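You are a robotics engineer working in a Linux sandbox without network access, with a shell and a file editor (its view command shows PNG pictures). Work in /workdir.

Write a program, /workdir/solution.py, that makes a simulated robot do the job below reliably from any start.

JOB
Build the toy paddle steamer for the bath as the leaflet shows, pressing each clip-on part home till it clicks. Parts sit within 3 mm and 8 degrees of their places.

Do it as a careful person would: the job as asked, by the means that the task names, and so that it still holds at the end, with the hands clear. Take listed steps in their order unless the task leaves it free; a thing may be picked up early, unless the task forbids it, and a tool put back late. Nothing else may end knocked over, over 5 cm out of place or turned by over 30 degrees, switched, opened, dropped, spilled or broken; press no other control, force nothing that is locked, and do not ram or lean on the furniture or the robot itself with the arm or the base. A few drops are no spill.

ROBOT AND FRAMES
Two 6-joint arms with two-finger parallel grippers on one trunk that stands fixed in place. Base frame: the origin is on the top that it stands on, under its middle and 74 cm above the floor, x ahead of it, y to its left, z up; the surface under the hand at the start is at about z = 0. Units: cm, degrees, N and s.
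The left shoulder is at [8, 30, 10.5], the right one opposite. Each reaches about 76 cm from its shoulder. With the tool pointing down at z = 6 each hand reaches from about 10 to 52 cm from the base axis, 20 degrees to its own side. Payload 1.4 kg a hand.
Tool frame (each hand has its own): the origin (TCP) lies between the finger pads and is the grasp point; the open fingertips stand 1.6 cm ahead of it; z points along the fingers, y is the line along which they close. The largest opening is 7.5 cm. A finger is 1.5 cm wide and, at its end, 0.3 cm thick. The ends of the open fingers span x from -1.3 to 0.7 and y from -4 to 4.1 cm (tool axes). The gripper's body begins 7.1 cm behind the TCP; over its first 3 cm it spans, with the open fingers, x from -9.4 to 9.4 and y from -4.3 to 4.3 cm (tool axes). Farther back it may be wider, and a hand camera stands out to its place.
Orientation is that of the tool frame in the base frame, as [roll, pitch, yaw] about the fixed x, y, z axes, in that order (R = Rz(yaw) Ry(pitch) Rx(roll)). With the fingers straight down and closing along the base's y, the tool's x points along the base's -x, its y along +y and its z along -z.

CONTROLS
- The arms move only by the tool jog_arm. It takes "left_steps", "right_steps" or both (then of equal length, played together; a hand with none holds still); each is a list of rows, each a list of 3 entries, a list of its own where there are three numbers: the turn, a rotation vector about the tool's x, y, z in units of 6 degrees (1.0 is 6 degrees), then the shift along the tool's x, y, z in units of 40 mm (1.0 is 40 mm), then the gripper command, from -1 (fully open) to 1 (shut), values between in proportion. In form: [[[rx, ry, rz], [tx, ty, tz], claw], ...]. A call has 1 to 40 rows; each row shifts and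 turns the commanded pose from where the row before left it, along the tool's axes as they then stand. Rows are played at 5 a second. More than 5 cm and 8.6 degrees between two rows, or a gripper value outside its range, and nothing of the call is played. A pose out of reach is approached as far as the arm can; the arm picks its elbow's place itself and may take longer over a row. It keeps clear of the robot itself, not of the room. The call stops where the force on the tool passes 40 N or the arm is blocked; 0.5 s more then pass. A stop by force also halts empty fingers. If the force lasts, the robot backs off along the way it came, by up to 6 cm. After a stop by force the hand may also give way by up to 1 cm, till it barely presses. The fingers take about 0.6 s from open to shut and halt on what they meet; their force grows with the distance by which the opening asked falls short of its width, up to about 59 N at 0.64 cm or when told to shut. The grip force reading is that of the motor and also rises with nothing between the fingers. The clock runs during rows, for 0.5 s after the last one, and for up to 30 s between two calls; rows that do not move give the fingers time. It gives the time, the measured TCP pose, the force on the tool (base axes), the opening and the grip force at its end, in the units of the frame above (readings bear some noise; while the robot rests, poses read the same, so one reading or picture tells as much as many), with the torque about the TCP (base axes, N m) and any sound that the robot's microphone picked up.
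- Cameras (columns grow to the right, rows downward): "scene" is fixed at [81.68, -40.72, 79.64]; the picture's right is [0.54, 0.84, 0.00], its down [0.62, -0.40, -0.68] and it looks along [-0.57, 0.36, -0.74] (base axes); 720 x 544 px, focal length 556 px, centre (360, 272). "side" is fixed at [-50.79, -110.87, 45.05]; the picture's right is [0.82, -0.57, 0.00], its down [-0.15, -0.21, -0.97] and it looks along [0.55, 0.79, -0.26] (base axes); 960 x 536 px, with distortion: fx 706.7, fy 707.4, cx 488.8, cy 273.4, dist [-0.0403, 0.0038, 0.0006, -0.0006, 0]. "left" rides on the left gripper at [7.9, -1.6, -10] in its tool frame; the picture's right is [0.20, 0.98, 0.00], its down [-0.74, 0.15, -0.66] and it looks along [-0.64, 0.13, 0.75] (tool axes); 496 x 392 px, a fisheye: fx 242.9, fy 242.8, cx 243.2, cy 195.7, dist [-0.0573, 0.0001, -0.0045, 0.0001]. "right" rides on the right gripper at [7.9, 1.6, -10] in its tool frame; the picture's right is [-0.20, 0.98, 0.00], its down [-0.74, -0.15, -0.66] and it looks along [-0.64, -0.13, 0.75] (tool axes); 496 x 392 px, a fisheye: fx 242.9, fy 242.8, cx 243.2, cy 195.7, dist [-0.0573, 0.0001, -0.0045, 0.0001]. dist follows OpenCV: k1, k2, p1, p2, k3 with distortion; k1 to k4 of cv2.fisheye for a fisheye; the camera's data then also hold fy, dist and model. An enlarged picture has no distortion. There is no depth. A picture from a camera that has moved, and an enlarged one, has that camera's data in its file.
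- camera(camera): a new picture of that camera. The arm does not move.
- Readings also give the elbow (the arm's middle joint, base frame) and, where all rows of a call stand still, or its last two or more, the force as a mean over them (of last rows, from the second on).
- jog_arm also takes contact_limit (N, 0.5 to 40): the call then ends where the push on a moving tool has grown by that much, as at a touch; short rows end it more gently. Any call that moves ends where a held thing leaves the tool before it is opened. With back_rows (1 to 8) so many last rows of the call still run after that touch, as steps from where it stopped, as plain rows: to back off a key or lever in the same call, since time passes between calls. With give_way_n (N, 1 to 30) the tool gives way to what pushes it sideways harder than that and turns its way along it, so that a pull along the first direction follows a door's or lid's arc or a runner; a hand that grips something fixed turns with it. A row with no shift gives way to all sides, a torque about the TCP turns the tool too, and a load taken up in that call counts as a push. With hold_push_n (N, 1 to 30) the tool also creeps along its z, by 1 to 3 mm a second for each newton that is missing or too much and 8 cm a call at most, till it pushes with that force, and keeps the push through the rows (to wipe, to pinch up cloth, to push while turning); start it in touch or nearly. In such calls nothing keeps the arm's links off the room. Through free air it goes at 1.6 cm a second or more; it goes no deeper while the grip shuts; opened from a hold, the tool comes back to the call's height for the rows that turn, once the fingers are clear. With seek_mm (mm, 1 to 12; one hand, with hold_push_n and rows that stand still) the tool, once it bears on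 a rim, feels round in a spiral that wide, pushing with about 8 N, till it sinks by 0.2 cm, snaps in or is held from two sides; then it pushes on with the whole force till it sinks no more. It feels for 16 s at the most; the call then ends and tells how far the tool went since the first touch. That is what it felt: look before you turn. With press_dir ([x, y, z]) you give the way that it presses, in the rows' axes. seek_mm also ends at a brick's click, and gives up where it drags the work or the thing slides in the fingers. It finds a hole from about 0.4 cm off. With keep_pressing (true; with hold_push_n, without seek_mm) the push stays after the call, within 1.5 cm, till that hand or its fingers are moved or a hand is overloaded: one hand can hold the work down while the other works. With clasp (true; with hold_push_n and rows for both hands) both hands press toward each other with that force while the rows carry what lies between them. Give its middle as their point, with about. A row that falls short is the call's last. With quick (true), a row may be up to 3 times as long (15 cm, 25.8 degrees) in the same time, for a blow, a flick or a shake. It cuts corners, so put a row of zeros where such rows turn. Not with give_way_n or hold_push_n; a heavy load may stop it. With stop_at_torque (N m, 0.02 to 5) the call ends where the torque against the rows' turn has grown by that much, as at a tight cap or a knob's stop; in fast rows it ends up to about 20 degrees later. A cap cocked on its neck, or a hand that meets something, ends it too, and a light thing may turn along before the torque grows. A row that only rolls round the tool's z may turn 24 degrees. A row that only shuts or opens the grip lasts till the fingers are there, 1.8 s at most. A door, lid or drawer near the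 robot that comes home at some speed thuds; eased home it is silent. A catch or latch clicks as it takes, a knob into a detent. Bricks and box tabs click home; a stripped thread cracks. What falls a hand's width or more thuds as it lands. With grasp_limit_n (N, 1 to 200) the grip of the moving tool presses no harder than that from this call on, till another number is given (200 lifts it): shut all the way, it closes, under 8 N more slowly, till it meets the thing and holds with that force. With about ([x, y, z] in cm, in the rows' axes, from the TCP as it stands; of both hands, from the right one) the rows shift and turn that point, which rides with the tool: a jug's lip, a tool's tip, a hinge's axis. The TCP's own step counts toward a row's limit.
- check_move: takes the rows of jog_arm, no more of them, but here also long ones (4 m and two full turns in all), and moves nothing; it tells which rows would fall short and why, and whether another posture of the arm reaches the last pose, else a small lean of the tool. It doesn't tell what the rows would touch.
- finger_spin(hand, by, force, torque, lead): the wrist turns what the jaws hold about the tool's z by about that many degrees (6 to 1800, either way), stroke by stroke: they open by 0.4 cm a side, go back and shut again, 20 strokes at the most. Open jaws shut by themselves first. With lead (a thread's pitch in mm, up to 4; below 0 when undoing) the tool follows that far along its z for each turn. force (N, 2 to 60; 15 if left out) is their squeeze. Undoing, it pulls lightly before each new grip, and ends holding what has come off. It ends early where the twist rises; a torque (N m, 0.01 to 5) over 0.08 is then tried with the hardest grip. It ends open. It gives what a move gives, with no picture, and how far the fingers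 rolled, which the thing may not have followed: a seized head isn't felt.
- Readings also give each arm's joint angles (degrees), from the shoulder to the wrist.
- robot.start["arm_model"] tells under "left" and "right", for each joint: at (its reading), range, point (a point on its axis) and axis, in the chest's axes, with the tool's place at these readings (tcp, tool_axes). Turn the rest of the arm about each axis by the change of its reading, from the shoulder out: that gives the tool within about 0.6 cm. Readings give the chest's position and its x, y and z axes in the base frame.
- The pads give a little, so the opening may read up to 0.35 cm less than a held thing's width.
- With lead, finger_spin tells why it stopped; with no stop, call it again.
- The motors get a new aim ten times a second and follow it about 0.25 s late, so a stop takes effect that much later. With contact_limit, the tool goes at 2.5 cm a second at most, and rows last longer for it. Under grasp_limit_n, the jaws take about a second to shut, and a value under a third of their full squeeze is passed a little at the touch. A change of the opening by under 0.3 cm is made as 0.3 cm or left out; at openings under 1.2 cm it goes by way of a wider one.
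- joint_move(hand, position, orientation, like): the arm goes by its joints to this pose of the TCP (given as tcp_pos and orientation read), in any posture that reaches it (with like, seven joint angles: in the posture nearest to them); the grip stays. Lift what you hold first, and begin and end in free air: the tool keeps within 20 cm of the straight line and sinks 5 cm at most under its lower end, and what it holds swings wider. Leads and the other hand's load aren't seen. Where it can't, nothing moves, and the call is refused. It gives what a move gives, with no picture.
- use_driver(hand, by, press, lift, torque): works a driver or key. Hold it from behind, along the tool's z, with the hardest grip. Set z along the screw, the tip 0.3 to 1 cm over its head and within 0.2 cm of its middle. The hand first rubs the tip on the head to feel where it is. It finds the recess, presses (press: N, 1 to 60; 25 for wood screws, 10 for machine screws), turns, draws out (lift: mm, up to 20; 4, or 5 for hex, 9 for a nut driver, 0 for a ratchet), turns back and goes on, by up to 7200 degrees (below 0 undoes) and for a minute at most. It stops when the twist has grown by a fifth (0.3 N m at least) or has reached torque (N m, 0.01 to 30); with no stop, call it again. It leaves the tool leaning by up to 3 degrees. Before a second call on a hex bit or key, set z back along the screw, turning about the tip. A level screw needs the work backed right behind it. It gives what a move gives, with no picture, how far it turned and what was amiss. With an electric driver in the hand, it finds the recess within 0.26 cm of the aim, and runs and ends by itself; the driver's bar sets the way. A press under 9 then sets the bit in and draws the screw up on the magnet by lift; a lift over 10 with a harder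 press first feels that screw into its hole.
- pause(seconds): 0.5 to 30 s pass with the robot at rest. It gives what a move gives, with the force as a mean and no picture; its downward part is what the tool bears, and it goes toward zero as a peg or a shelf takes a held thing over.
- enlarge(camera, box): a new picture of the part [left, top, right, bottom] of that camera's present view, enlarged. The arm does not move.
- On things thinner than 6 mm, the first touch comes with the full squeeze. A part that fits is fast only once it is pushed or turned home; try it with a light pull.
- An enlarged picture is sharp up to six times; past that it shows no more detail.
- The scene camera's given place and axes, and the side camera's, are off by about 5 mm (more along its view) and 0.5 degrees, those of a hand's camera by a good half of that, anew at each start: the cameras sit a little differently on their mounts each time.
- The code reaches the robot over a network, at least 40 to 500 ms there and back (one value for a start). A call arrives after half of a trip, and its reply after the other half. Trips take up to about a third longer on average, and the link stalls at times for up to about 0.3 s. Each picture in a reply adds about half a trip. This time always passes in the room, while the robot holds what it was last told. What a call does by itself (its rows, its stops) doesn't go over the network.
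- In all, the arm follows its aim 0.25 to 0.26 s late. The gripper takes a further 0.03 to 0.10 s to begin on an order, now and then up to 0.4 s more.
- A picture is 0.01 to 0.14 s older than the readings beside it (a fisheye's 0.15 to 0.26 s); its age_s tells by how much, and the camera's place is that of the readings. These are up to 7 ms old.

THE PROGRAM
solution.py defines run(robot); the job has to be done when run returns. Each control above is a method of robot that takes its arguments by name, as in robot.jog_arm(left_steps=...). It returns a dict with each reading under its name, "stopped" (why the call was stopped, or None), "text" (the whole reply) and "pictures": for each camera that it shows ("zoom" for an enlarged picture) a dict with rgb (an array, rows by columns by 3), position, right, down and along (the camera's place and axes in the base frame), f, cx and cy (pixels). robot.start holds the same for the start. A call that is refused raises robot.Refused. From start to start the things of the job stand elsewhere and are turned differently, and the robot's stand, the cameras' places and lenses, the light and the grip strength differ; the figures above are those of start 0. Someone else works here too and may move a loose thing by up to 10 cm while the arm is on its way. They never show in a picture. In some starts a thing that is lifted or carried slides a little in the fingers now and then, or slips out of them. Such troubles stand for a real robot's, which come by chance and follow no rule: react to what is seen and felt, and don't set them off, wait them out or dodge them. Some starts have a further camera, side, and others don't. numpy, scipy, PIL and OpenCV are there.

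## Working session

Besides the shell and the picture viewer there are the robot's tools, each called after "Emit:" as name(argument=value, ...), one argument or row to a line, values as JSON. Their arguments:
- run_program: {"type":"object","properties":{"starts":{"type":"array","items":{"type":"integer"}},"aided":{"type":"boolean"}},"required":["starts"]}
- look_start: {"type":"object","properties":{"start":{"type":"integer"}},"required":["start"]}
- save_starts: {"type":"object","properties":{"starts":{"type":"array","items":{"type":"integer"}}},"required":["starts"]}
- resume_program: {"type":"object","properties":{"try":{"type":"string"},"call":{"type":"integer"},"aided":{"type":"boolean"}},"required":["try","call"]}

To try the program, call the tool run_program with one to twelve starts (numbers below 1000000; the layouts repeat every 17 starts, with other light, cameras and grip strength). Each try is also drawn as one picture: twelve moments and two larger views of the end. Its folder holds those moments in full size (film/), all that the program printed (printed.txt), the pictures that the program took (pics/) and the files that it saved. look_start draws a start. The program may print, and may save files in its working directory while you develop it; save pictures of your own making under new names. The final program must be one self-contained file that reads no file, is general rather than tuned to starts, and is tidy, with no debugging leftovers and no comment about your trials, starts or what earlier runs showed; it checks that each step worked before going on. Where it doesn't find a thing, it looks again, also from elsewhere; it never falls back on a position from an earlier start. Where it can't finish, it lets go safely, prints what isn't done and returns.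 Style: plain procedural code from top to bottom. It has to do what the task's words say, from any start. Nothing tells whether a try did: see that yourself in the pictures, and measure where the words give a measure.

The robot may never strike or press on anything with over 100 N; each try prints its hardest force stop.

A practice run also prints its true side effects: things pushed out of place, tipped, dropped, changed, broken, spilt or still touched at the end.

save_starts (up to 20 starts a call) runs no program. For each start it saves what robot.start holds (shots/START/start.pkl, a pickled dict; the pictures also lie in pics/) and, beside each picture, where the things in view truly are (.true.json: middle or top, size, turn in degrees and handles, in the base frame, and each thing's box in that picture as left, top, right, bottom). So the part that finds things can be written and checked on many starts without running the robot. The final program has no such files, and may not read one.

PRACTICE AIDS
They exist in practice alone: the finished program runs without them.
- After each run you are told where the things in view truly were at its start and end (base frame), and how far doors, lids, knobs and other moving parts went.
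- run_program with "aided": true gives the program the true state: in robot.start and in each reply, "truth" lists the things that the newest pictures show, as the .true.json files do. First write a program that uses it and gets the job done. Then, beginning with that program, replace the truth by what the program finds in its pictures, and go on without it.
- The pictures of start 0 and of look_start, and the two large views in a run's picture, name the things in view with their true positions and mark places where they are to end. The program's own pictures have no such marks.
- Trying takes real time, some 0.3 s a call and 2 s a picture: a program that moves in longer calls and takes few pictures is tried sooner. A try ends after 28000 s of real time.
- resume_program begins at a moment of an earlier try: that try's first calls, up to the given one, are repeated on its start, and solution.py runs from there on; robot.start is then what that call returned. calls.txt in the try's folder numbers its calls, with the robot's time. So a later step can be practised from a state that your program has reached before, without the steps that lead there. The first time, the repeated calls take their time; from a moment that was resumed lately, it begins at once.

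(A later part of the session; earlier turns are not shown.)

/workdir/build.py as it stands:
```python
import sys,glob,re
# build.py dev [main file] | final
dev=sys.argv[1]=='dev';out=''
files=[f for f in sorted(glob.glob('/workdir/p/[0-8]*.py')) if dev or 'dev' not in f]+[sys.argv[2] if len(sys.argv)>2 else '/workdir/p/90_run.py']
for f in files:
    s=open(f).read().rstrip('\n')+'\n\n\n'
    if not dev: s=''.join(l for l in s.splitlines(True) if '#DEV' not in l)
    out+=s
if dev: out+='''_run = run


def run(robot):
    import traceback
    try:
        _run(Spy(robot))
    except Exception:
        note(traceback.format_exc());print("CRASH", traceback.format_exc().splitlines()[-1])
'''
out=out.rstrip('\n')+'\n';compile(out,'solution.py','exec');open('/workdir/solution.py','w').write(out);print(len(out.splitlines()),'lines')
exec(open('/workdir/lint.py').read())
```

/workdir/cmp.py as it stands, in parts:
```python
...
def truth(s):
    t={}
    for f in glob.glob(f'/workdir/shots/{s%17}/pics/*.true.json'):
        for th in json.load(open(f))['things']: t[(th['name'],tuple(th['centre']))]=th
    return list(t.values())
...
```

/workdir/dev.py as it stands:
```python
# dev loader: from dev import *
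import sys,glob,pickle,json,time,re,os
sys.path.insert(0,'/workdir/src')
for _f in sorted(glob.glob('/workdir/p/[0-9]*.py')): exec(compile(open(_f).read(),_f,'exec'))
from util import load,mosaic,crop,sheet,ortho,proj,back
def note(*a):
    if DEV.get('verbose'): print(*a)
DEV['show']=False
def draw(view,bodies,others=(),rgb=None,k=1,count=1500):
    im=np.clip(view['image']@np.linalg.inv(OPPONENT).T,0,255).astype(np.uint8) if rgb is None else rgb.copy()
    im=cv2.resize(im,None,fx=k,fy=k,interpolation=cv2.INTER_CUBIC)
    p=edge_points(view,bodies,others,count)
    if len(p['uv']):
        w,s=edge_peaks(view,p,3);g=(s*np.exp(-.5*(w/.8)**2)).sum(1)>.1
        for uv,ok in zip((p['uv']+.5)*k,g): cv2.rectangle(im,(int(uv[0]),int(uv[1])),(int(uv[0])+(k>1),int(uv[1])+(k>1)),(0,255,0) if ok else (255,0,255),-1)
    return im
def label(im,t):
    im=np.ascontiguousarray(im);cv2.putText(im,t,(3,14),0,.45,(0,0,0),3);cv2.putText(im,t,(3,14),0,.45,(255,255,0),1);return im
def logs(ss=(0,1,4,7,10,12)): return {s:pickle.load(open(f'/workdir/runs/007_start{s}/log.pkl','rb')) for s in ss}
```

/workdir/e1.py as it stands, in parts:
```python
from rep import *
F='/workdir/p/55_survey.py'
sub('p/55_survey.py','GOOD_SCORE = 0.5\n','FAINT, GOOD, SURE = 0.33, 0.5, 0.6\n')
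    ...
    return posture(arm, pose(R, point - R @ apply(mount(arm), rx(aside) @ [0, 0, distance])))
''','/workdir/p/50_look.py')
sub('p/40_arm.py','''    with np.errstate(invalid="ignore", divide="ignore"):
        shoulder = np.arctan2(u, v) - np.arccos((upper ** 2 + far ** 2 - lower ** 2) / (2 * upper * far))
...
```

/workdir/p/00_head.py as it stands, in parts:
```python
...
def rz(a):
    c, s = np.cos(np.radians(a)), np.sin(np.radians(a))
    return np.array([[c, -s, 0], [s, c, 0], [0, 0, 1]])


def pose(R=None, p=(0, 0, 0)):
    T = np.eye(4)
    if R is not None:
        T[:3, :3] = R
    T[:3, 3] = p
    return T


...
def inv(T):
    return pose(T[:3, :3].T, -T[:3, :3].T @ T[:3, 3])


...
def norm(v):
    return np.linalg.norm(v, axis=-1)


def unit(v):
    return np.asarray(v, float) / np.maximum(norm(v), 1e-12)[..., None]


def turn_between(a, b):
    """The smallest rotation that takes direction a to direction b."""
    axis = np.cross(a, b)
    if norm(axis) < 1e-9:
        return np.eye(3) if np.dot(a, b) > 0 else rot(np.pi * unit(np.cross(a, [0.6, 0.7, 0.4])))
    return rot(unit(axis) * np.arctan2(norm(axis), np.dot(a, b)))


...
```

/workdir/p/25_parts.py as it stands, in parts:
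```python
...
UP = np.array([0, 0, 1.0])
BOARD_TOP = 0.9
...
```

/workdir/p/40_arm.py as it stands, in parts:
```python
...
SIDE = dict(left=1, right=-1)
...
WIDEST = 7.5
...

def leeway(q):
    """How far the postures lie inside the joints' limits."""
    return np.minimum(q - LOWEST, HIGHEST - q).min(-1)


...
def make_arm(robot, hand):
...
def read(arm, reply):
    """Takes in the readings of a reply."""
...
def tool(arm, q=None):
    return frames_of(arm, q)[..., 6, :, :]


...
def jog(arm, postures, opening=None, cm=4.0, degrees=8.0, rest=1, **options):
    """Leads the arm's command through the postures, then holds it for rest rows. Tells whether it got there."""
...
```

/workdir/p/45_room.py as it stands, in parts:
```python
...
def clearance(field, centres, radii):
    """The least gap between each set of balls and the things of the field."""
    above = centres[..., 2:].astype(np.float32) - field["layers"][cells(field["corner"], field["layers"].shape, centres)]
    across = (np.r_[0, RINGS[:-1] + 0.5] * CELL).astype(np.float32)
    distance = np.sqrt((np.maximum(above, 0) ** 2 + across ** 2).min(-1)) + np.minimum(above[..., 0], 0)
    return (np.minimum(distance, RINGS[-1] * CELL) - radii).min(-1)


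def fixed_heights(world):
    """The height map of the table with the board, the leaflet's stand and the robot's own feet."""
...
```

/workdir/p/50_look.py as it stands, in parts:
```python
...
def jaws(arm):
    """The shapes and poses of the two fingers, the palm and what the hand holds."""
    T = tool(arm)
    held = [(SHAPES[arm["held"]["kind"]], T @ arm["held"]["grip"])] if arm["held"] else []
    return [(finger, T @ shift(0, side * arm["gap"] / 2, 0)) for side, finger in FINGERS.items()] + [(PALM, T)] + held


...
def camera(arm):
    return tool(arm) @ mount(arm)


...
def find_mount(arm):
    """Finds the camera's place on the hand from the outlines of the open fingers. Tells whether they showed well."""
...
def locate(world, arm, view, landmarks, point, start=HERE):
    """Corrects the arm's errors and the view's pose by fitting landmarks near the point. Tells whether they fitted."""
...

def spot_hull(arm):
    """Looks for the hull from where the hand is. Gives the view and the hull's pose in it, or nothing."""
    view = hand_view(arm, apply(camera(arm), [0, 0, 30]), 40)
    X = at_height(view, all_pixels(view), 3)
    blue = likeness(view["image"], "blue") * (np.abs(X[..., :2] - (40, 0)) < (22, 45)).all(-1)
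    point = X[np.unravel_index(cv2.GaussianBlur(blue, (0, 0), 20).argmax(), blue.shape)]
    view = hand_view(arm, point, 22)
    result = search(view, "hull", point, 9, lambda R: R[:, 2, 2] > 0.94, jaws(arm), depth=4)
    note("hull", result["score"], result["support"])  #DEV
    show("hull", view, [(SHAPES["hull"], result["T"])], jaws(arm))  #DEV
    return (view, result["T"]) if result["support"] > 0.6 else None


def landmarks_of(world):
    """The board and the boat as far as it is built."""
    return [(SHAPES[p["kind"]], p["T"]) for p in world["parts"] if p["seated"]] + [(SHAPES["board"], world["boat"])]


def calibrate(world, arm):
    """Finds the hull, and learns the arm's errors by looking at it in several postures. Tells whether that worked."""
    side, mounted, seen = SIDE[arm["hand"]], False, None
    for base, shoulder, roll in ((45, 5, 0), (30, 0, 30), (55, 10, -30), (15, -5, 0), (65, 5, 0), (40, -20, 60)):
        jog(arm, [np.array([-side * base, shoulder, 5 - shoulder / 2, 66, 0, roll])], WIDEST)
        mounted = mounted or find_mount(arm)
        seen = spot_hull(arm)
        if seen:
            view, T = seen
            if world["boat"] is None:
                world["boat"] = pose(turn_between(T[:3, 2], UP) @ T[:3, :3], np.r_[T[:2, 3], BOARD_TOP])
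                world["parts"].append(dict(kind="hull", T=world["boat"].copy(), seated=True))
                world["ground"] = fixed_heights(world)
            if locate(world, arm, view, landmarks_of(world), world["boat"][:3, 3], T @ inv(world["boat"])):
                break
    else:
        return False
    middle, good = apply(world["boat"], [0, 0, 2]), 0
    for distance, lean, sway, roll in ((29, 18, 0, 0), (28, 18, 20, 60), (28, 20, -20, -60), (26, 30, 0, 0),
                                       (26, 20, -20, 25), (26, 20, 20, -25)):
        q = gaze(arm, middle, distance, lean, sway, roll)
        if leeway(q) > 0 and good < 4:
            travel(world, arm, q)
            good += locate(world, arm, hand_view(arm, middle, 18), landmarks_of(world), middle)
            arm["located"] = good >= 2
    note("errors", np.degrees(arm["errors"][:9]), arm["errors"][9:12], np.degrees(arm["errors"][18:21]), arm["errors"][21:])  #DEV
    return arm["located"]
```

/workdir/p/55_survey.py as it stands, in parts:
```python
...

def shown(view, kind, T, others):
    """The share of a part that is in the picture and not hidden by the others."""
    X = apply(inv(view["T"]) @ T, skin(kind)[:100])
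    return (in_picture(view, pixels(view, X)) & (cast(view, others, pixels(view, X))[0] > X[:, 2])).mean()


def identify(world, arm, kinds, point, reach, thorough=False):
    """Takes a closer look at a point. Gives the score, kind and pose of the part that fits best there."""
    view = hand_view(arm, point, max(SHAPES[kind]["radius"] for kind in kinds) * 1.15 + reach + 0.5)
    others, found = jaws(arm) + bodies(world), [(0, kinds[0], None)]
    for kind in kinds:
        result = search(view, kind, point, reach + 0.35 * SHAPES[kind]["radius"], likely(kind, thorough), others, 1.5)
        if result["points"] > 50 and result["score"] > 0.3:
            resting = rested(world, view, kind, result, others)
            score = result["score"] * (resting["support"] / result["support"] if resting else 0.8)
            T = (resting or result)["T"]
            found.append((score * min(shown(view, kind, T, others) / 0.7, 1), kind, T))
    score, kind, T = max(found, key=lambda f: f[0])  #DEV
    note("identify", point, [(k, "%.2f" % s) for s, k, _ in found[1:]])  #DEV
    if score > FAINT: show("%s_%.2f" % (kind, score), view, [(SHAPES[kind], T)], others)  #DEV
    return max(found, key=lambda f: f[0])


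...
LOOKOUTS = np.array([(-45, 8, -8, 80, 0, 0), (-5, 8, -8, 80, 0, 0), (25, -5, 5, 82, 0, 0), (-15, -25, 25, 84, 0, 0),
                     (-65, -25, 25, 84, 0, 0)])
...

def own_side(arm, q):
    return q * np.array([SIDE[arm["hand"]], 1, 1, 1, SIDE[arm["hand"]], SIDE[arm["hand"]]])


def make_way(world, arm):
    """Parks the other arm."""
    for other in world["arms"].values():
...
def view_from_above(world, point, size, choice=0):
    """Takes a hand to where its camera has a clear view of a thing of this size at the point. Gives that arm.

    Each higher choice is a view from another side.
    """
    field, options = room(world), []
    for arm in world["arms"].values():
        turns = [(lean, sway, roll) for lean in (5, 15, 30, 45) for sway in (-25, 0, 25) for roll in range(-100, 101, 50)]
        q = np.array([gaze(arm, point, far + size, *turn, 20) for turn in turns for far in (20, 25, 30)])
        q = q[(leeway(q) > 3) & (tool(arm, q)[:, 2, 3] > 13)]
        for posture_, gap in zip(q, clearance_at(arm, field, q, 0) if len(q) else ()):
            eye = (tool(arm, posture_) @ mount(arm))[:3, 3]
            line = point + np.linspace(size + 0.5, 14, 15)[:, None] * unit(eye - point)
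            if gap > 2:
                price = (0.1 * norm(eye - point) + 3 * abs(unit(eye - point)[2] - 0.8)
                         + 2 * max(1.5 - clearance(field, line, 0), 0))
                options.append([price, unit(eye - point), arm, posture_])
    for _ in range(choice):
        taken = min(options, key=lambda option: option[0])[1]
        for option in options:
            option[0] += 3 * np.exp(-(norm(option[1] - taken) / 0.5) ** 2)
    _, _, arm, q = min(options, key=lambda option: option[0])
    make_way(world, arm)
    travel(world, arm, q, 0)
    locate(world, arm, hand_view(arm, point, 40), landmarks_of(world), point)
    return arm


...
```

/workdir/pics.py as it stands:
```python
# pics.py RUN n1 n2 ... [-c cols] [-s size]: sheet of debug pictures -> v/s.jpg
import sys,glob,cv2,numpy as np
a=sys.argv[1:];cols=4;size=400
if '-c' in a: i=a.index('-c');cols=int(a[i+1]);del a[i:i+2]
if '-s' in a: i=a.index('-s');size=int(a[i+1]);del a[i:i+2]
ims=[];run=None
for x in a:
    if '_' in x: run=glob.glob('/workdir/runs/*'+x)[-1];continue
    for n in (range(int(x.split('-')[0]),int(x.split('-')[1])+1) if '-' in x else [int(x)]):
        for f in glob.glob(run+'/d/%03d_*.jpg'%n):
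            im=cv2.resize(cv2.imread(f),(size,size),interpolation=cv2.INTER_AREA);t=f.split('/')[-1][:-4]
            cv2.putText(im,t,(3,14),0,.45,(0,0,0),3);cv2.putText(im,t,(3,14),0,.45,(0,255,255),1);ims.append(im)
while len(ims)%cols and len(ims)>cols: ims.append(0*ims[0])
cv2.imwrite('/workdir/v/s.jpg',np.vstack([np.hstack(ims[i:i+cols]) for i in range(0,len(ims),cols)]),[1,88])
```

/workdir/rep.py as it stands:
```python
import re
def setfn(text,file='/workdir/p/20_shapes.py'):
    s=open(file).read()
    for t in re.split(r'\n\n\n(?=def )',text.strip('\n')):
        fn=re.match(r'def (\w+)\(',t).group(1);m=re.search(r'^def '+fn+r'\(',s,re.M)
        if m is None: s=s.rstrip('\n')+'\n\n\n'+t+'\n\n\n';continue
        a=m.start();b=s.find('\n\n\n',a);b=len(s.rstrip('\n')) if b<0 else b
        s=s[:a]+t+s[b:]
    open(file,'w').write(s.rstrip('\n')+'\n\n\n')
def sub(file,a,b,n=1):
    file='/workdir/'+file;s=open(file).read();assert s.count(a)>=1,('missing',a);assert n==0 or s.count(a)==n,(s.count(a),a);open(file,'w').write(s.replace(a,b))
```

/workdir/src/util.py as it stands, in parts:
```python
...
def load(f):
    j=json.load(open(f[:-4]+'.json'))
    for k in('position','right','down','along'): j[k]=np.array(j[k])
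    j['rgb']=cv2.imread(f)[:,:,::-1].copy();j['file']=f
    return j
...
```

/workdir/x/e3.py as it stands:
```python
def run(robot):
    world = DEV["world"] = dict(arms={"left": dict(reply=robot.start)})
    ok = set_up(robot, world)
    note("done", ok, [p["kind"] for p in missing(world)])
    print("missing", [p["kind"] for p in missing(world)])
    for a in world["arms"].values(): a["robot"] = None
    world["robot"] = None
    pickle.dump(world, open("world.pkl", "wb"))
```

View /workdir/v/leaf.jpg

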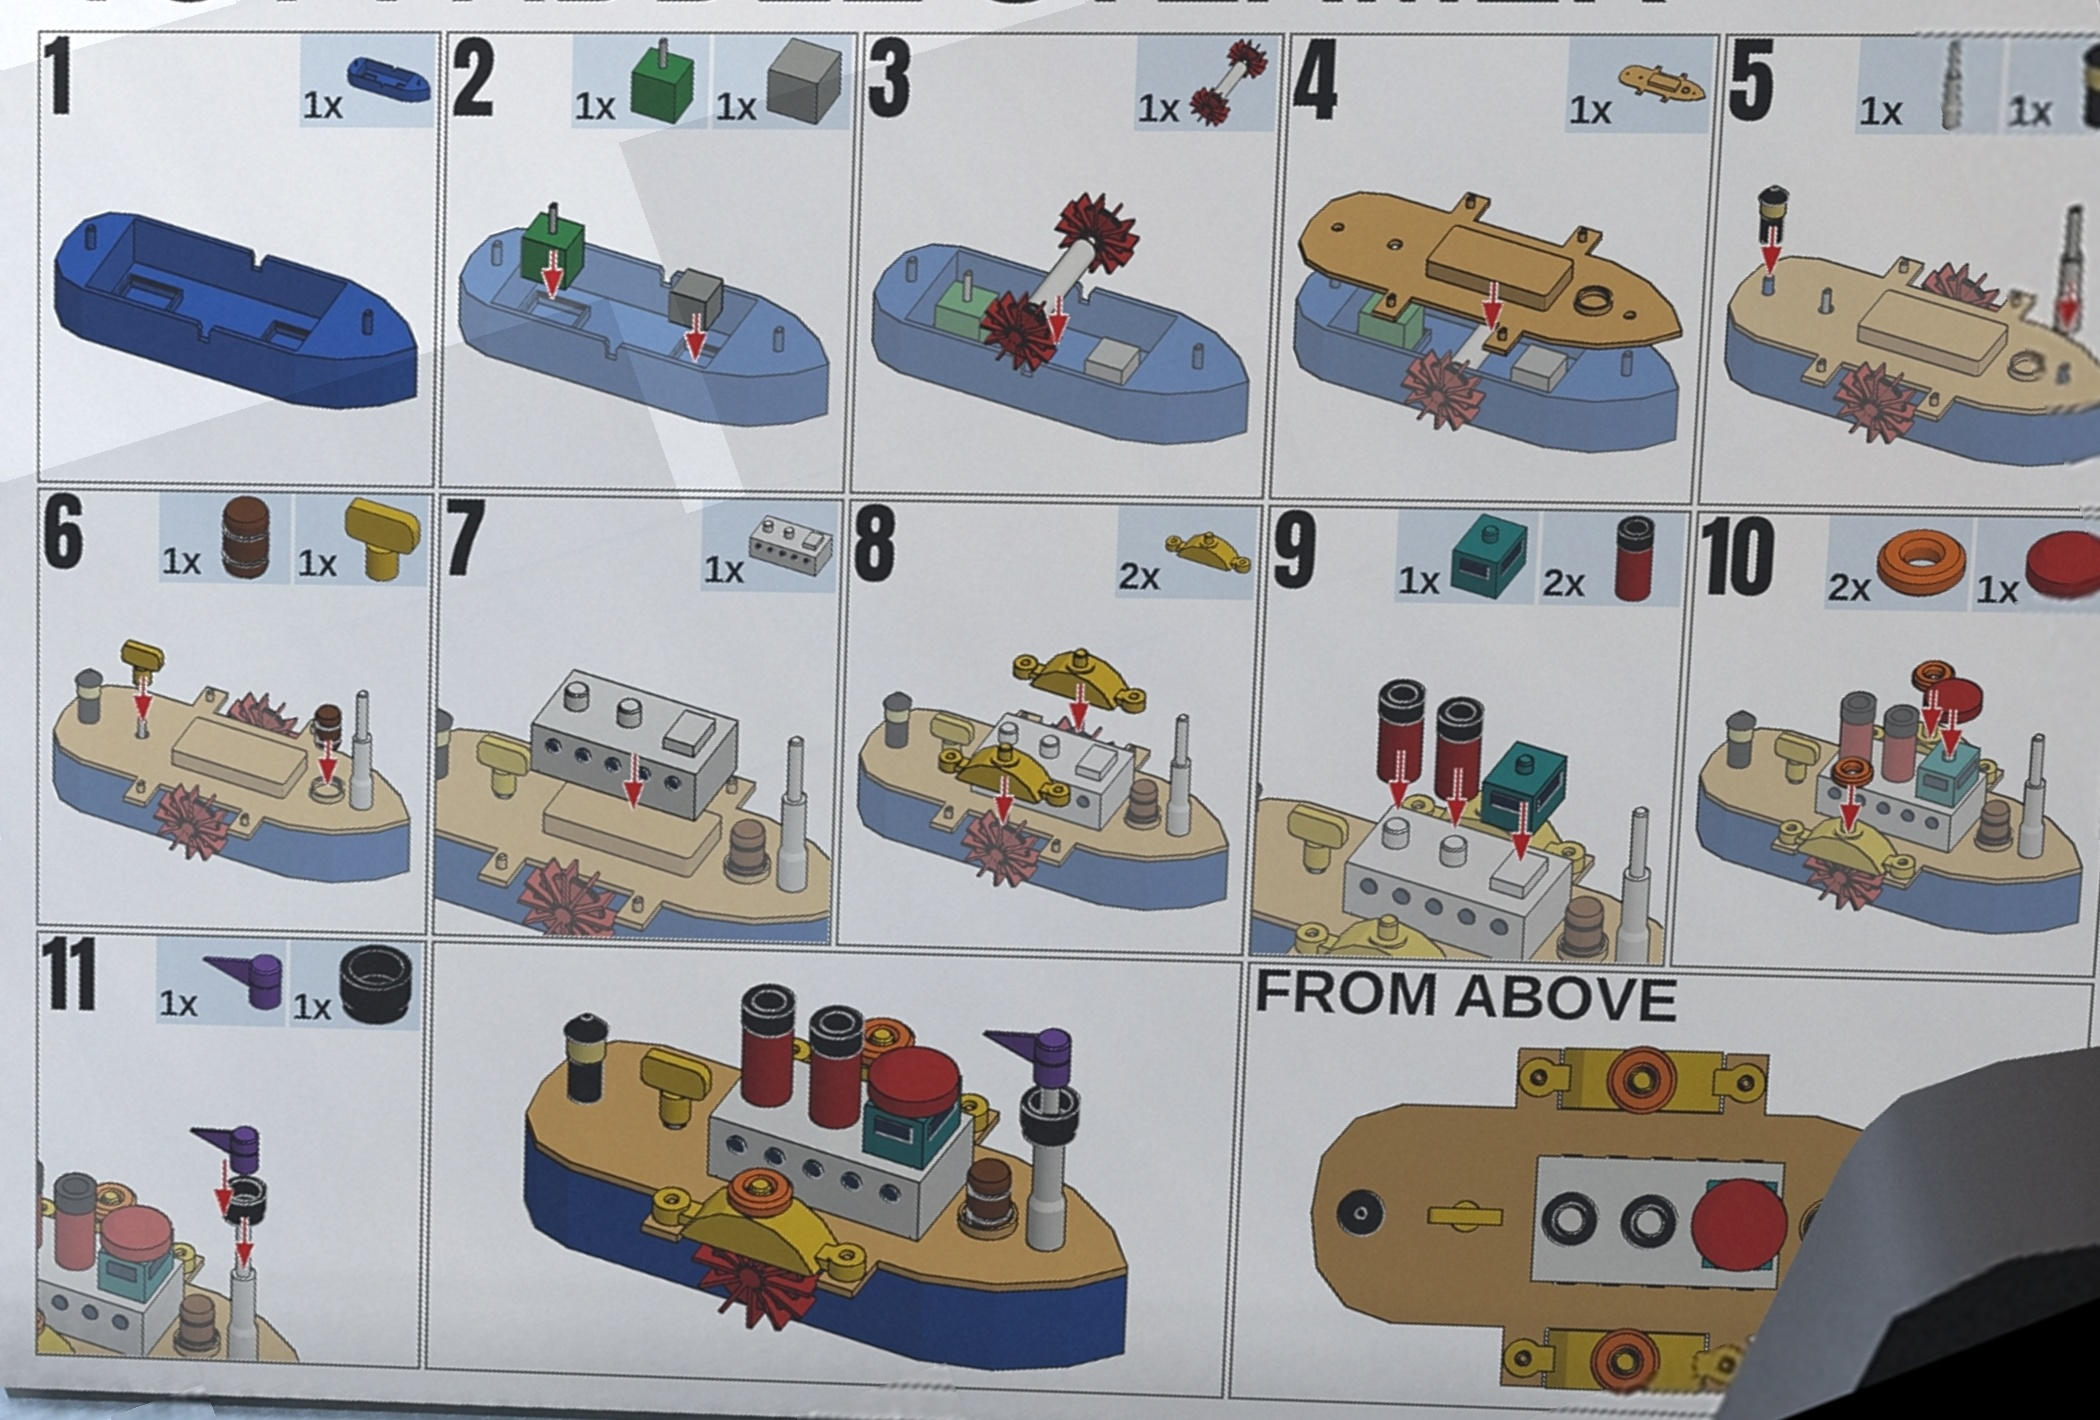

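View /workdir/start0/pics/000_scene.png

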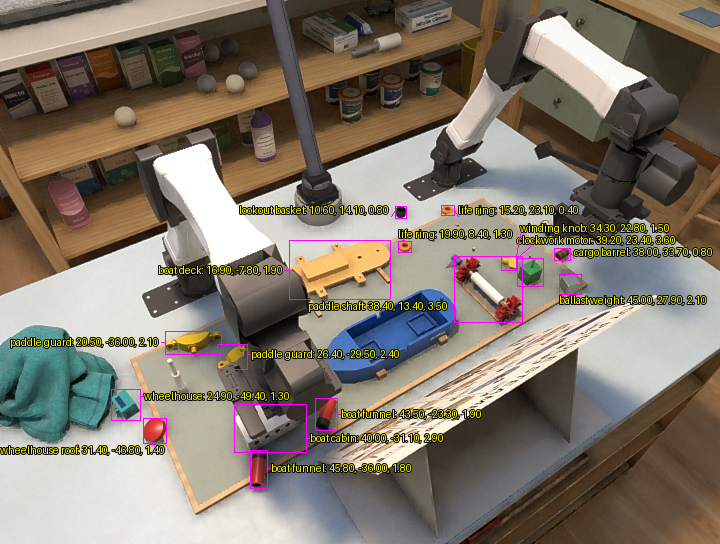

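```bash
cd /workdir; cat > t17.py <<'E'
from dev import *
import types
st=pickle.load(open('shots/4/start.pkl','rb'))
robot=types.SimpleNamespace(start=st)
arm=make_arm(robot,'left');arm['gap']=7.5
for base in (45,30,15,60):
  for sh,el,wp in ((5,2.5,66),(5,2.5,50),(0,0,55),(-10,5,60),(-10,-5,70),(-20,10,65),(5,-10,62)):
    arm['q']=np.array([-base,sh,el,wp,0,0.])
    view=dict(T=camera(arm),f=200,c=np.array([248,248.]),size=np.array([496,496]))
    out=[]
    for x in (37.45,42.45):
        for y in (-7.5,-2.5,2.5,7.5):
            T=pose(rz(-90),(x,y,.9));out.append(shown(view,'hull',T,jaws(arm)))
    print(base,sh,el,wp,np.array(out),'tool',tool(arm)[:3,3],'cam',camera(arm)[:3,3])
E
python t17.py; for s in $(seq 0 16); do python - <<E
import json,glob
f=glob.glob('/workdir/shots/$s/pics/*scene*.true.json')[0]
j=json.load(open(f));print($s,[k for k in j if k!='things'],[ (t['name'],t['centre']) for t in j['things'] if 'shaft' in t['name']])
E
done 2>&1 | head -3
```

```text
45 5 2.5 66 [0.8  0.88 1.   1.   0.93 1.   0.99 0.99] tool [28.61  7.39 15.26] cam [20.13 13.65 22.67]
45 5 2.5 50 [1.   1.   0.97 0.75 1.   1.   1.   0.89] tool [33.28  2.72 16.92] cam [23.64 10.14 21.17]
45 0 0 55 [1.   1.   0.95 0.75 1.   1.   1.   0.94] tool [31.94  4.06 20.69] cam [22.17 11.61 24.41]
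45 -10 5 60 [1.   1.   1.   0.99 1.   1.   1.   1.  ] tool [28.26  7.74 22.4 ] cam [18.5  15.28 26.12]
45 -10 -5 70 [1.   1.   1.   0.99 1.   1.   1.   1.  ] tool [27.01  8.99 26.43] cam [17.24 16.54 30.14]
45 -20 10 65 [1. 1. 1. 1. 1. 1. 1. 1.] tool [24.55 11.45 23.26] cam [14.79 18.99 26.98]
45 5 -10 62 [1.   0.99 0.91 0.68 1.   1.   1.   0.93] tool [32.57  3.43 22.36] cam [22.91 10.87 26.5 ]
30 5 2.5 66 [0.99 0.99 0.99 0.99 0.96 0.91 0.9  0.95] tool [33.7  14.01 15.26] cam [23.88 17.86 22.67]
30 5 2.5 50 [1.   0.98 0.92 0.72 1.   1.   1.   1.  ] tool [39.41 10.71 16.92] cam [28.17 15.38 21.17]
30 0 0 55 [1.   0.96 0.86 0.69 1.   1.   1.   1.  ] tool [37.76 11.66 20.69] cam [26.38 16.42 24.41]
30 -10 5 60 [1. 1. 1. 1. 1. 1. 1. 1.] tool [33.26 14.26 22.4 ] cam [21.88 19.02 26.12]
30 -10 -5 70 [1. 1. 1. 1. 1. 1. 1. 1.] tool [31.73 15.15 26.43] cam [20.34 19.91 30.14]
30 -20 10 65 [1. 1. 1. 1. 1. 1. 1. 1.] tool [28.72 16.88 23.26] cam [17.34 21.64 26.98]
30 5 -10 62 [0.98 0.94 0.74 0.62 1.   1.   1.   0.99] tool [38.55 11.21 22.36] cam [27.28 15.9  26.5 ]
15 5 2.5 66 [0.51 0.69 0.86 0.99 0.73 0.89 1.   1.  ] tool [36.89 21.72 15.26] cam [26.41 22.9  22.67]
15 5 2.5 50 [0.13 0.24 0.33 0.34 0.46 0.6  0.74 0.83] tool [43.26 20.02 16.92] cam [31.2  21.62 21.17]
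15 0 0 55 [0.17 0.24 0.3  0.3  0.55 0.66 0.74 0.79] tool [41.43 20.51 20.69] cam [29.2  22.16 24.41]
15 -10 5 60 [0.53 0.59 0.67 0.72 0.8  0.96 1.   1.  ] tool [36.41 21.85 22.4 ] cam [24.18 23.5  26.12]
15 -10 -5 70 [0.57 0.65 0.73 0.72 0.95 1.   1.   1.  ] tool [34.69 22.31 26.43] cam [22.47 23.96 30.14]
15 -20 10 65 [0.79 0.95 1.   1.   1.   1.   1.   1.  ] tool [31.34 23.21 23.26] cam [19.11 24.86 26.98]
15 5 -10 62 [0.13 0.21 0.24 0.26 0.53 0.62 0.65 0.72] tool [42.3  20.27 22.36] cam [30.21 21.89 26.5 ]
60 5 2.5 66 [0.98 0.97 0.94 0.85 0.87 0.83 0.88 0.81] tool [21.99  2.3  15.26] cam [15.42 10.55 22.67]
60 5 2.5 50 [1.   0.91 0.67 0.54 1.   0.9  0.66 0.54] tool [25.29 -3.41 16.92] cam [17.9   6.26 21.17]
60 0 0 55 [1.   0.99 0.76 0.56 1.   0.99 0.76 0.58] tool [24.34 -1.76 20.69] cam [16.86  8.05 24.41]
60 -10 5 60 [1.   1.   0.97 0.72 1.   1.   0.96 0.71] tool [21.74  2.74 22.4 ] cam [14.26 12.55 26.12]
60 -10 -5 70 [1.   1.   1.   0.83 1.   1.   1.   0.85] tool [20.85  4.27 26.43] cam [13.38 14.09 30.14]
60 -20 10 65 [1.   1.   1.   0.95 1.   1.   1.   0.94] tool [19.12  7.28 23.26] cam [11.64 17.09 26.98]
60 5 -10 62 [1.   0.98 0.73 0.53 1.   0.99 0.77 0.58] tool [24.79 -2.55 22.36] cam [17.38  7.15 26.5 ]
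0 ['time_s'] [('paddle shaft', [38.4, 13.4, 3.5])]
1 ['time_s'] [('paddle shaft', [36.5, 11.6, 3.5])]
2 ['time_s'] [('paddle shaft', [43.4, 3.4, 3.5])]
```

```bash
cd /workdir; head -20 runs/018_start0/log.txt; ls runs/018_start0/d | head; python pics.py 018_start0 1-6 018_start2 1-6 -c 6 -s 300
```

```text
   6.9 #4 c0 mount left 0.67 [ 0.01  0.22 -0.24]
   6.9 #4 c0    pic 1 mount
   6.9 #6 c1 hull 0.49 0.60
   6.9 #6 c1    pic 2 hull
   6.9 #6 c1 locate left reach 1.20 support 0.31 n 651 [ 3.26 -3.22 -0.96] [-0.37 -0.1   0.62] chi 5.5
   6.9 #6 c2    pic 3 locate
  10.3 #9 c2 hull 0.58 0.72
  10.3 #9 c2    pic 4 hull
  10.3 #9 c2 locate left reach 1.20 support 0.67 n 703 [ -2.27  -0.23 174.29] [-0.71 -1.39  0.49] chi 4432.0
  10.3 #9 c2    pic 5 locate
  12.8 #12 c2 hull 0.70 0.76
  12.8 #12 c2    pic 6 hull
  12.8 #12 c2 locate left reach 1.20 support 0.51 n 583 [ -3.56   1.19 173.14] [-0.37 -2.15  0.85] chi 4045.9
  12.8 #12 c2    pic 7 locate
  15.8 #15 c2 hull 0.61 0.74
  15.8 #15 c2    pic 8 hull
  15.8 #15 c2 locate left reach 1.20 support 0.70 n 727 [ -1.4   -1.6  174.32] [-1.09 -0.93 -0.01] chi 4785.4
  15.8 #15 c2    pic 9 locate
  18.9 #18 c2 hull 0.64 0.76
  18.9 #18 c2    pic 10 hull
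001_mount.jpg
002_hull.jpg
003_locate.jpg
004_hull.jpg
005_locate.jpg
006_hull.jpg
007_locate.jpg
008_hull.jpg
009_locate.jpg
010_hull.jpg
```

View /workdir/v/s.jpg

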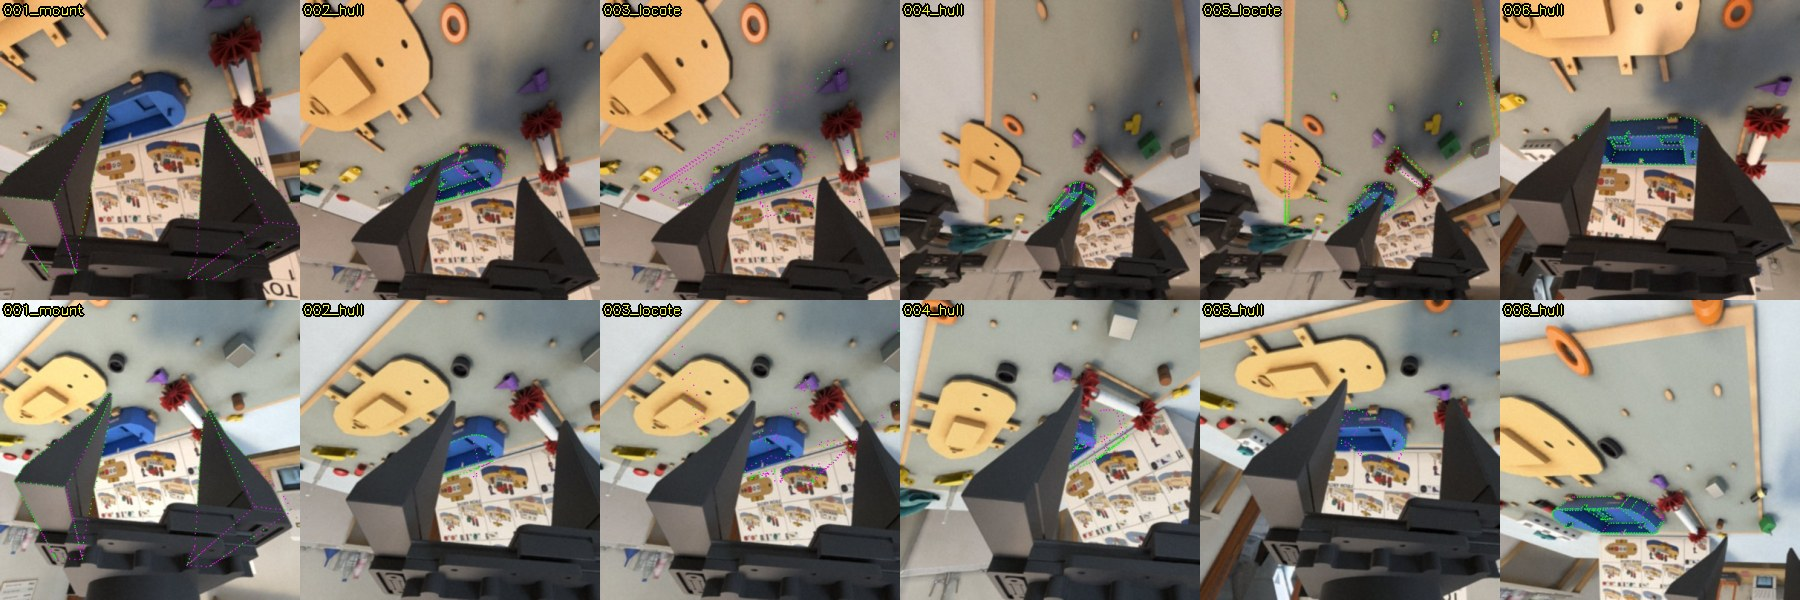

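```bash
cd /workdir; cat > t17.py <<'E'
from cmp import *
import types
for s in range(17):
    t=[x for x in truth(s) if 'shaft' in x['name']][0];print(s,t['centre'],end='; ')
print()
st=pickle.load(open('shots/4/start.pkl','rb'))
robot=types.SimpleNamespace(start=st)
for hand in ('left','right'):
 arm=make_arm(robot,hand);arm['gap']=7.5
 for base in (50,40,30,20):
  for sh,el,wp in ((-10,5,55),(-20,10,55),(-20,5,65),(-15,0,60)):
    arm['q']=np.array([-base*SIDE[hand],sh,el,wp,0,0.])
    view=dict(T=camera(arm),f=200,c=np.array([248,248.]),size=np.array([496,496]))
    out=[]
    for x in (37.45,42.45):
        for y in (-17.5,-7.5,2.5,12.5):
            T=pose(rz(-90),(x,y,.9));out.append(shown(view,'hull',T,jaws(arm)))
    print(hand,base,sh,el,wp,np.array(out),'tool',tool(arm)[:3,3],'cam',camera(arm)[:3,3])
E
python t17.py
```

```text
0 [38.4, 13.4, 3.5]; 1 [36.5, 11.6, 3.5]; 2 [43.4, 3.4, 3.5]; 3 [35.8, 14.9, 3.5]; 4 [43.4, 13.4, 3.5]; 5 [43.4, 23.4, 3.5]; 6 [43.4, 13.4, 3.5]; 7 [43.4, 18.4, 3.5]; 8 [43.4, 13.4, 3.5]; 9 [43.4, 13.4, 3.5]; 10 [43.4, 3.4, 3.5]; 11 [43.4, 13.4, 3.5]; 12 [43.4, 23.4, 3.5]; 13 [38.6, 5.4, 3.5]; 14 [43.4, 13.4, 3.5]; 15 [43.4, 18.4, 3.5]; 16 [43.4, 13.4, 3.5]; 
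left 50 -10 5 55 [1.   1.   0.95 0.53 1.   1.   1.   0.65] tool [27.45  4.43 23.38] cam [18.21 13.01 26.01]
left 50 -20 10 55 [1.   1.   0.97 0.55 1.   1.   1.   0.66] tool [25.24  7.07 25.37] cam [15.88 15.78 26.9 ]
left 50 -20 5 65 [1.   1.   1.   0.84 1.   1.   1.   0.91] tool [23.46  9.2  26.21] cam [14.21 17.77 28.84]
left 50 -15 0 60 [1.   1.   0.79 0.41 1.   1.   0.99 0.58] tool [26.03  6.13 28.03] cam [16.67 14.85 29.57]
left 40 -10 5 55 [1.   1.   0.96 0.61 1.   1.   1.   0.89] tool [31.57  8.55 23.38] cam [20.97 15.39 26.01]
left 40 -20 10 55 [1.   1.   0.97 0.63 1.   1.   1.   0.95] tool [28.93 10.76 25.37] cam [18.2  17.72 26.9 ]
left 40 -20 5 65 [1.   1.   1.   0.96 1.   1.   1.   1.  ] tool [26.8  12.54 26.21] cam [16.21 19.38 28.84]
left 40 -15 0 60 [1.   0.99 0.72 0.43 1.   1.   0.99 0.73] tool [29.87  9.97 28.03] cam [19.13 16.93 29.57]
left 30 -10 5 55 [1.   1.   0.88 0.59 1.   1.   1.   0.97] tool [34.9  13.31 23.38] cam [23.28 18.21 26.01]
left 30 -20 10 55 [1.   1.   0.87 0.58 1.   1.   1.   0.98] tool [31.93 15.03 25.37] cam [20.15 20.02 26.9 ]
left 30 -20 5 65 [1.   1.   1.   0.97 1.   1.   1.   1.  ] tool [29.52 16.42 26.21] cam [17.9  21.32 28.84]
left 30 -15 0 60 [0.99 0.83 0.58 0.4  1.   1.   0.97 0.76] tool [32.99 14.42 28.03] cam [21.2  19.41 29.57]
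left 20 -10 5 55 [0.38 0.5  0.57 0.51 0.68 0.98 1.   0.96] tool [37.36 18.59 23.38] cam [25.07 21.39 26.01]
left 20 -20 10 55 [0.47 0.56 0.57 0.5  0.81 1.   1.   0.95] tool [34.13 19.76 25.37] cam [21.66 22.63 26.9 ]
left 20 -20 5 65 [0.7  1.   1.   0.88 0.99 1.   1.   1.  ] tool [31.52 20.71 26.21] cam [19.22 23.52 28.84]
left 20 -15 0 60 [0.3  0.35 0.29 0.23 0.76 0.85 0.72 0.66] tool [35.28 19.34 28.03] cam [22.81 22.21 29.57]
right 50 -10 5 55 [0.43 0.85 1.   1.   0.51 0.93 1.   1.  ] tool [27.45 -4.43 23.38] cam [ 18.18 -12.82  26.06]
right 50 -20 10 55 [0.47 0.86 1.   1.   0.56 0.96 1.   1.  ] tool [25.24 -7.07 25.37] cam [ 15.85 -15.6   26.96]
right 50 -20 5 65 [0.65 1.   1.   1.   0.75 1.   1.   1.  ] tool [23.46 -9.2  26.21] cam [ 14.18 -17.59  28.89]
right 50 -15 0 60 [0.28 0.66 0.99 1.   0.46 0.89 1.   1.  ] tool [26.03 -6.13 28.03] cam [ 16.64 -14.66  29.63]
right 40 -10 5 55 [0.51 0.87 1.   1.   0.76 1.   1.   1.  ] tool [31.57 -8.55 23.38] cam [ 20.98 -15.2   26.06]
right 40 -20 10 55 [0.55 0.9  1.   1.   0.81 1.   1.   1.  ] tool [ 28.93 -10.76  25.37] cam [ 18.2  -17.53  26.96]
right 40 -20 5 65 [0.83 1.   1.   1.   0.98 1.   1.   1.  ] tool [ 26.8  -12.54  26.21] cam [ 16.22 -19.2   28.89]
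right 40 -15 0 60 [0.32 0.67 0.94 1.   0.65 0.95 1.   1.  ] tool [29.87 -9.97 28.03] cam [ 19.14 -16.74  29.63]
right 30 -10 5 55 [0.53 0.77 0.99 1.   0.93 1.   1.   1.  ] tool [ 34.9  -13.31  23.38] cam [ 23.32 -18.03  26.06]
right 30 -20 10 55 [0.54 0.78 0.98 1.   0.95 1.   1.   1.  ] tool [ 31.93 -15.03  25.37] cam [ 20.18 -19.84  26.96]
right 30 -20 5 65 [0.92 1.   1.   1.   1.   1.   1.   1.  ] tool [ 29.52 -16.42  26.21] cam [ 17.94 -21.13  28.89]
right 30 -15 0 60 [0.27 0.52 0.75 0.95 0.72 0.93 1.   1.  ] tool [ 32.99 -14.42  28.03] cam [ 21.24 -19.23  29.63]
right 20 -10 5 55 [0.45 0.59 0.55 0.43 0.88 0.99 1.   0.8 ] tool [ 37.36 -18.59  23.38] cam [ 25.14 -21.22  26.06]
right 20 -20 10 55 [0.46 0.59 0.6  0.5  0.88 0.99 1.   0.9 ] tool [ 34.13 -19.76  25.37] cam [ 21.73 -22.46  26.96]
right 20 -20 5 65 [0.84 0.98 1.   0.82 1.   1.   1.   1.  ] tool [ 31.52 -20.71  26.21] cam [ 19.29 -23.34  28.89]
right 20 -15 0 60 [0.15 0.26 0.33 0.34 0.64 0.71 0.79 0.8 ] tool [ 35.28 -19.34  28.03] cam [ 22.88 -22.04  29.63]
```

```bash
cd /workdir; python - <<'E'
from rep import *
sub('p/50_look.py','''    side, mounted, seen = SIDE[arm["hand"]], False, None
    for base, shoulder, roll in ((45, 5, 0), (30, 0, 30), (55, 10, -30), (15, -5, 0), (65, 5, 0), (40, -20, 60)):
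        jog(arm, [np.array([-side * base, shoulder, 5 - shoulder / 2, 66, 0, roll])], WIDEST)
        mounted = mounted or find_mount(arm)
        seen = spot_hull(arm)
        if seen:
            view, T = seen
            if world["boat"] is None:
                world["boat"] = pose(turn_between(T[:3, 2], UP) @ T[:3, :3], np.r_[T[:2, 3], BOARD_TOP])
                world["parts"].append(dict(kind="hull", T=world["boat"].copy(), seated=True))
                world["ground"] = fixed_heights(world)
            if locate(world, arm, view, landmarks_of(world), world["boat"][:3, 3], T @ inv(world["boat"])):
                break
    else:
        return False
''','''    mounted, first = False, not world["parts"]
    for base, pitch, roll in ((35, 65, 0), (50, 65, 0), (22, 70, 0), (35, 75, 35), (45, 55, -30), (60, 75, 0), (10, 75, 0)):
        jog(arm, [own_side(arm, [-base, -20, 5, pitch, 0, roll])], WIDEST)
        mounted = mounted or find_mount(arm)
        view, T = spot_hull(arm)
        if T is not None:
            if first:
                world["boat"] = pose(turn_between(T[:3, 2], UP) @ T[:3, :3], np.r_[T[:2, 3], BOARD_TOP])
                world["parts"] = [dict(kind="hull", T=world["boat"].copy(), seated=True)]
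                world["ground"] = fixed_heights(world)
            if locate(world, arm, view, landmarks_of(world), world["boat"][:3, 3], T @ inv(world["boat"])):
                break
    else:
        return False
''')
sub('p/50_look.py','''    return (view, result["T"]) if result["support"] > 0.6 else None''','''    return view, result["T"] if result["support"] > 0.62 and shown(view, "hull", result["T"], jaws(arm)) > 0.75 else None''')
sub('p/50_look.py','Gives the view and the hull\'s pose in it, or nothing.','Gives the view and the hull\'s pose in it, if it is found.')
sub('p/55_survey.py','''def own_side(arm, q):
    return q * np.array([SIDE[arm["hand"]], 1, 1, 1, SIDE[arm["hand"]], SIDE[arm["hand"]]])


''','')
sub('p/40_arm.py','''def leeway(q):''','''def own_side(arm, q):
    """A posture of the left arm, mirrored if the arm is the right one."""
    return q * np.array([SIDE[arm["hand"]], 1, 1, 1, SIDE[arm["hand"]], SIDE[arm["hand"]]], float)


def leeway(q):''')
s=open('p/55_survey.py').read()
a=s.index('def shown(');b=s.index('def identify(')
fn=s[a:b];open('p/55_survey.py','w').write(s[:a]+s[b:])
sub('p/50_look.py','def spot_hull(arm):',fn+'def spot_hull(arm):')
sub('p/55_survey.py','''            if gap > 2:
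                price = (0.1 * norm(eye - point) + 3 * abs(unit(eye - point)[2] - 0.8)
                         + 2 * max(1.5 - clearance(field, line, 0), 0))
                options.append([price, unit(eye - point), arm, posture_])
''','''            if gap > 1.5:
                price = (0.1 * norm(eye - point) + 3 * abs(unit(eye - point)[2] - 0.8)
                         + 2 * max(1.5 - clearance(field, line, 0), 0))
                options.append([price, unit(eye - point), arm, posture_])
        options.append([20 + norm(point - arm["shoulder"][:3, 3]), UP, arm, own_side(arm, LOOKOUTS[2 * (point[1] * SIDE[arm["hand"]] > 30)])])
''')
E
python build.py dev x/e3.py
```

```text
1953 lines
unused ['set_down', 'save', 'plan_move', 'sys', 'fit_on', 'json']
```

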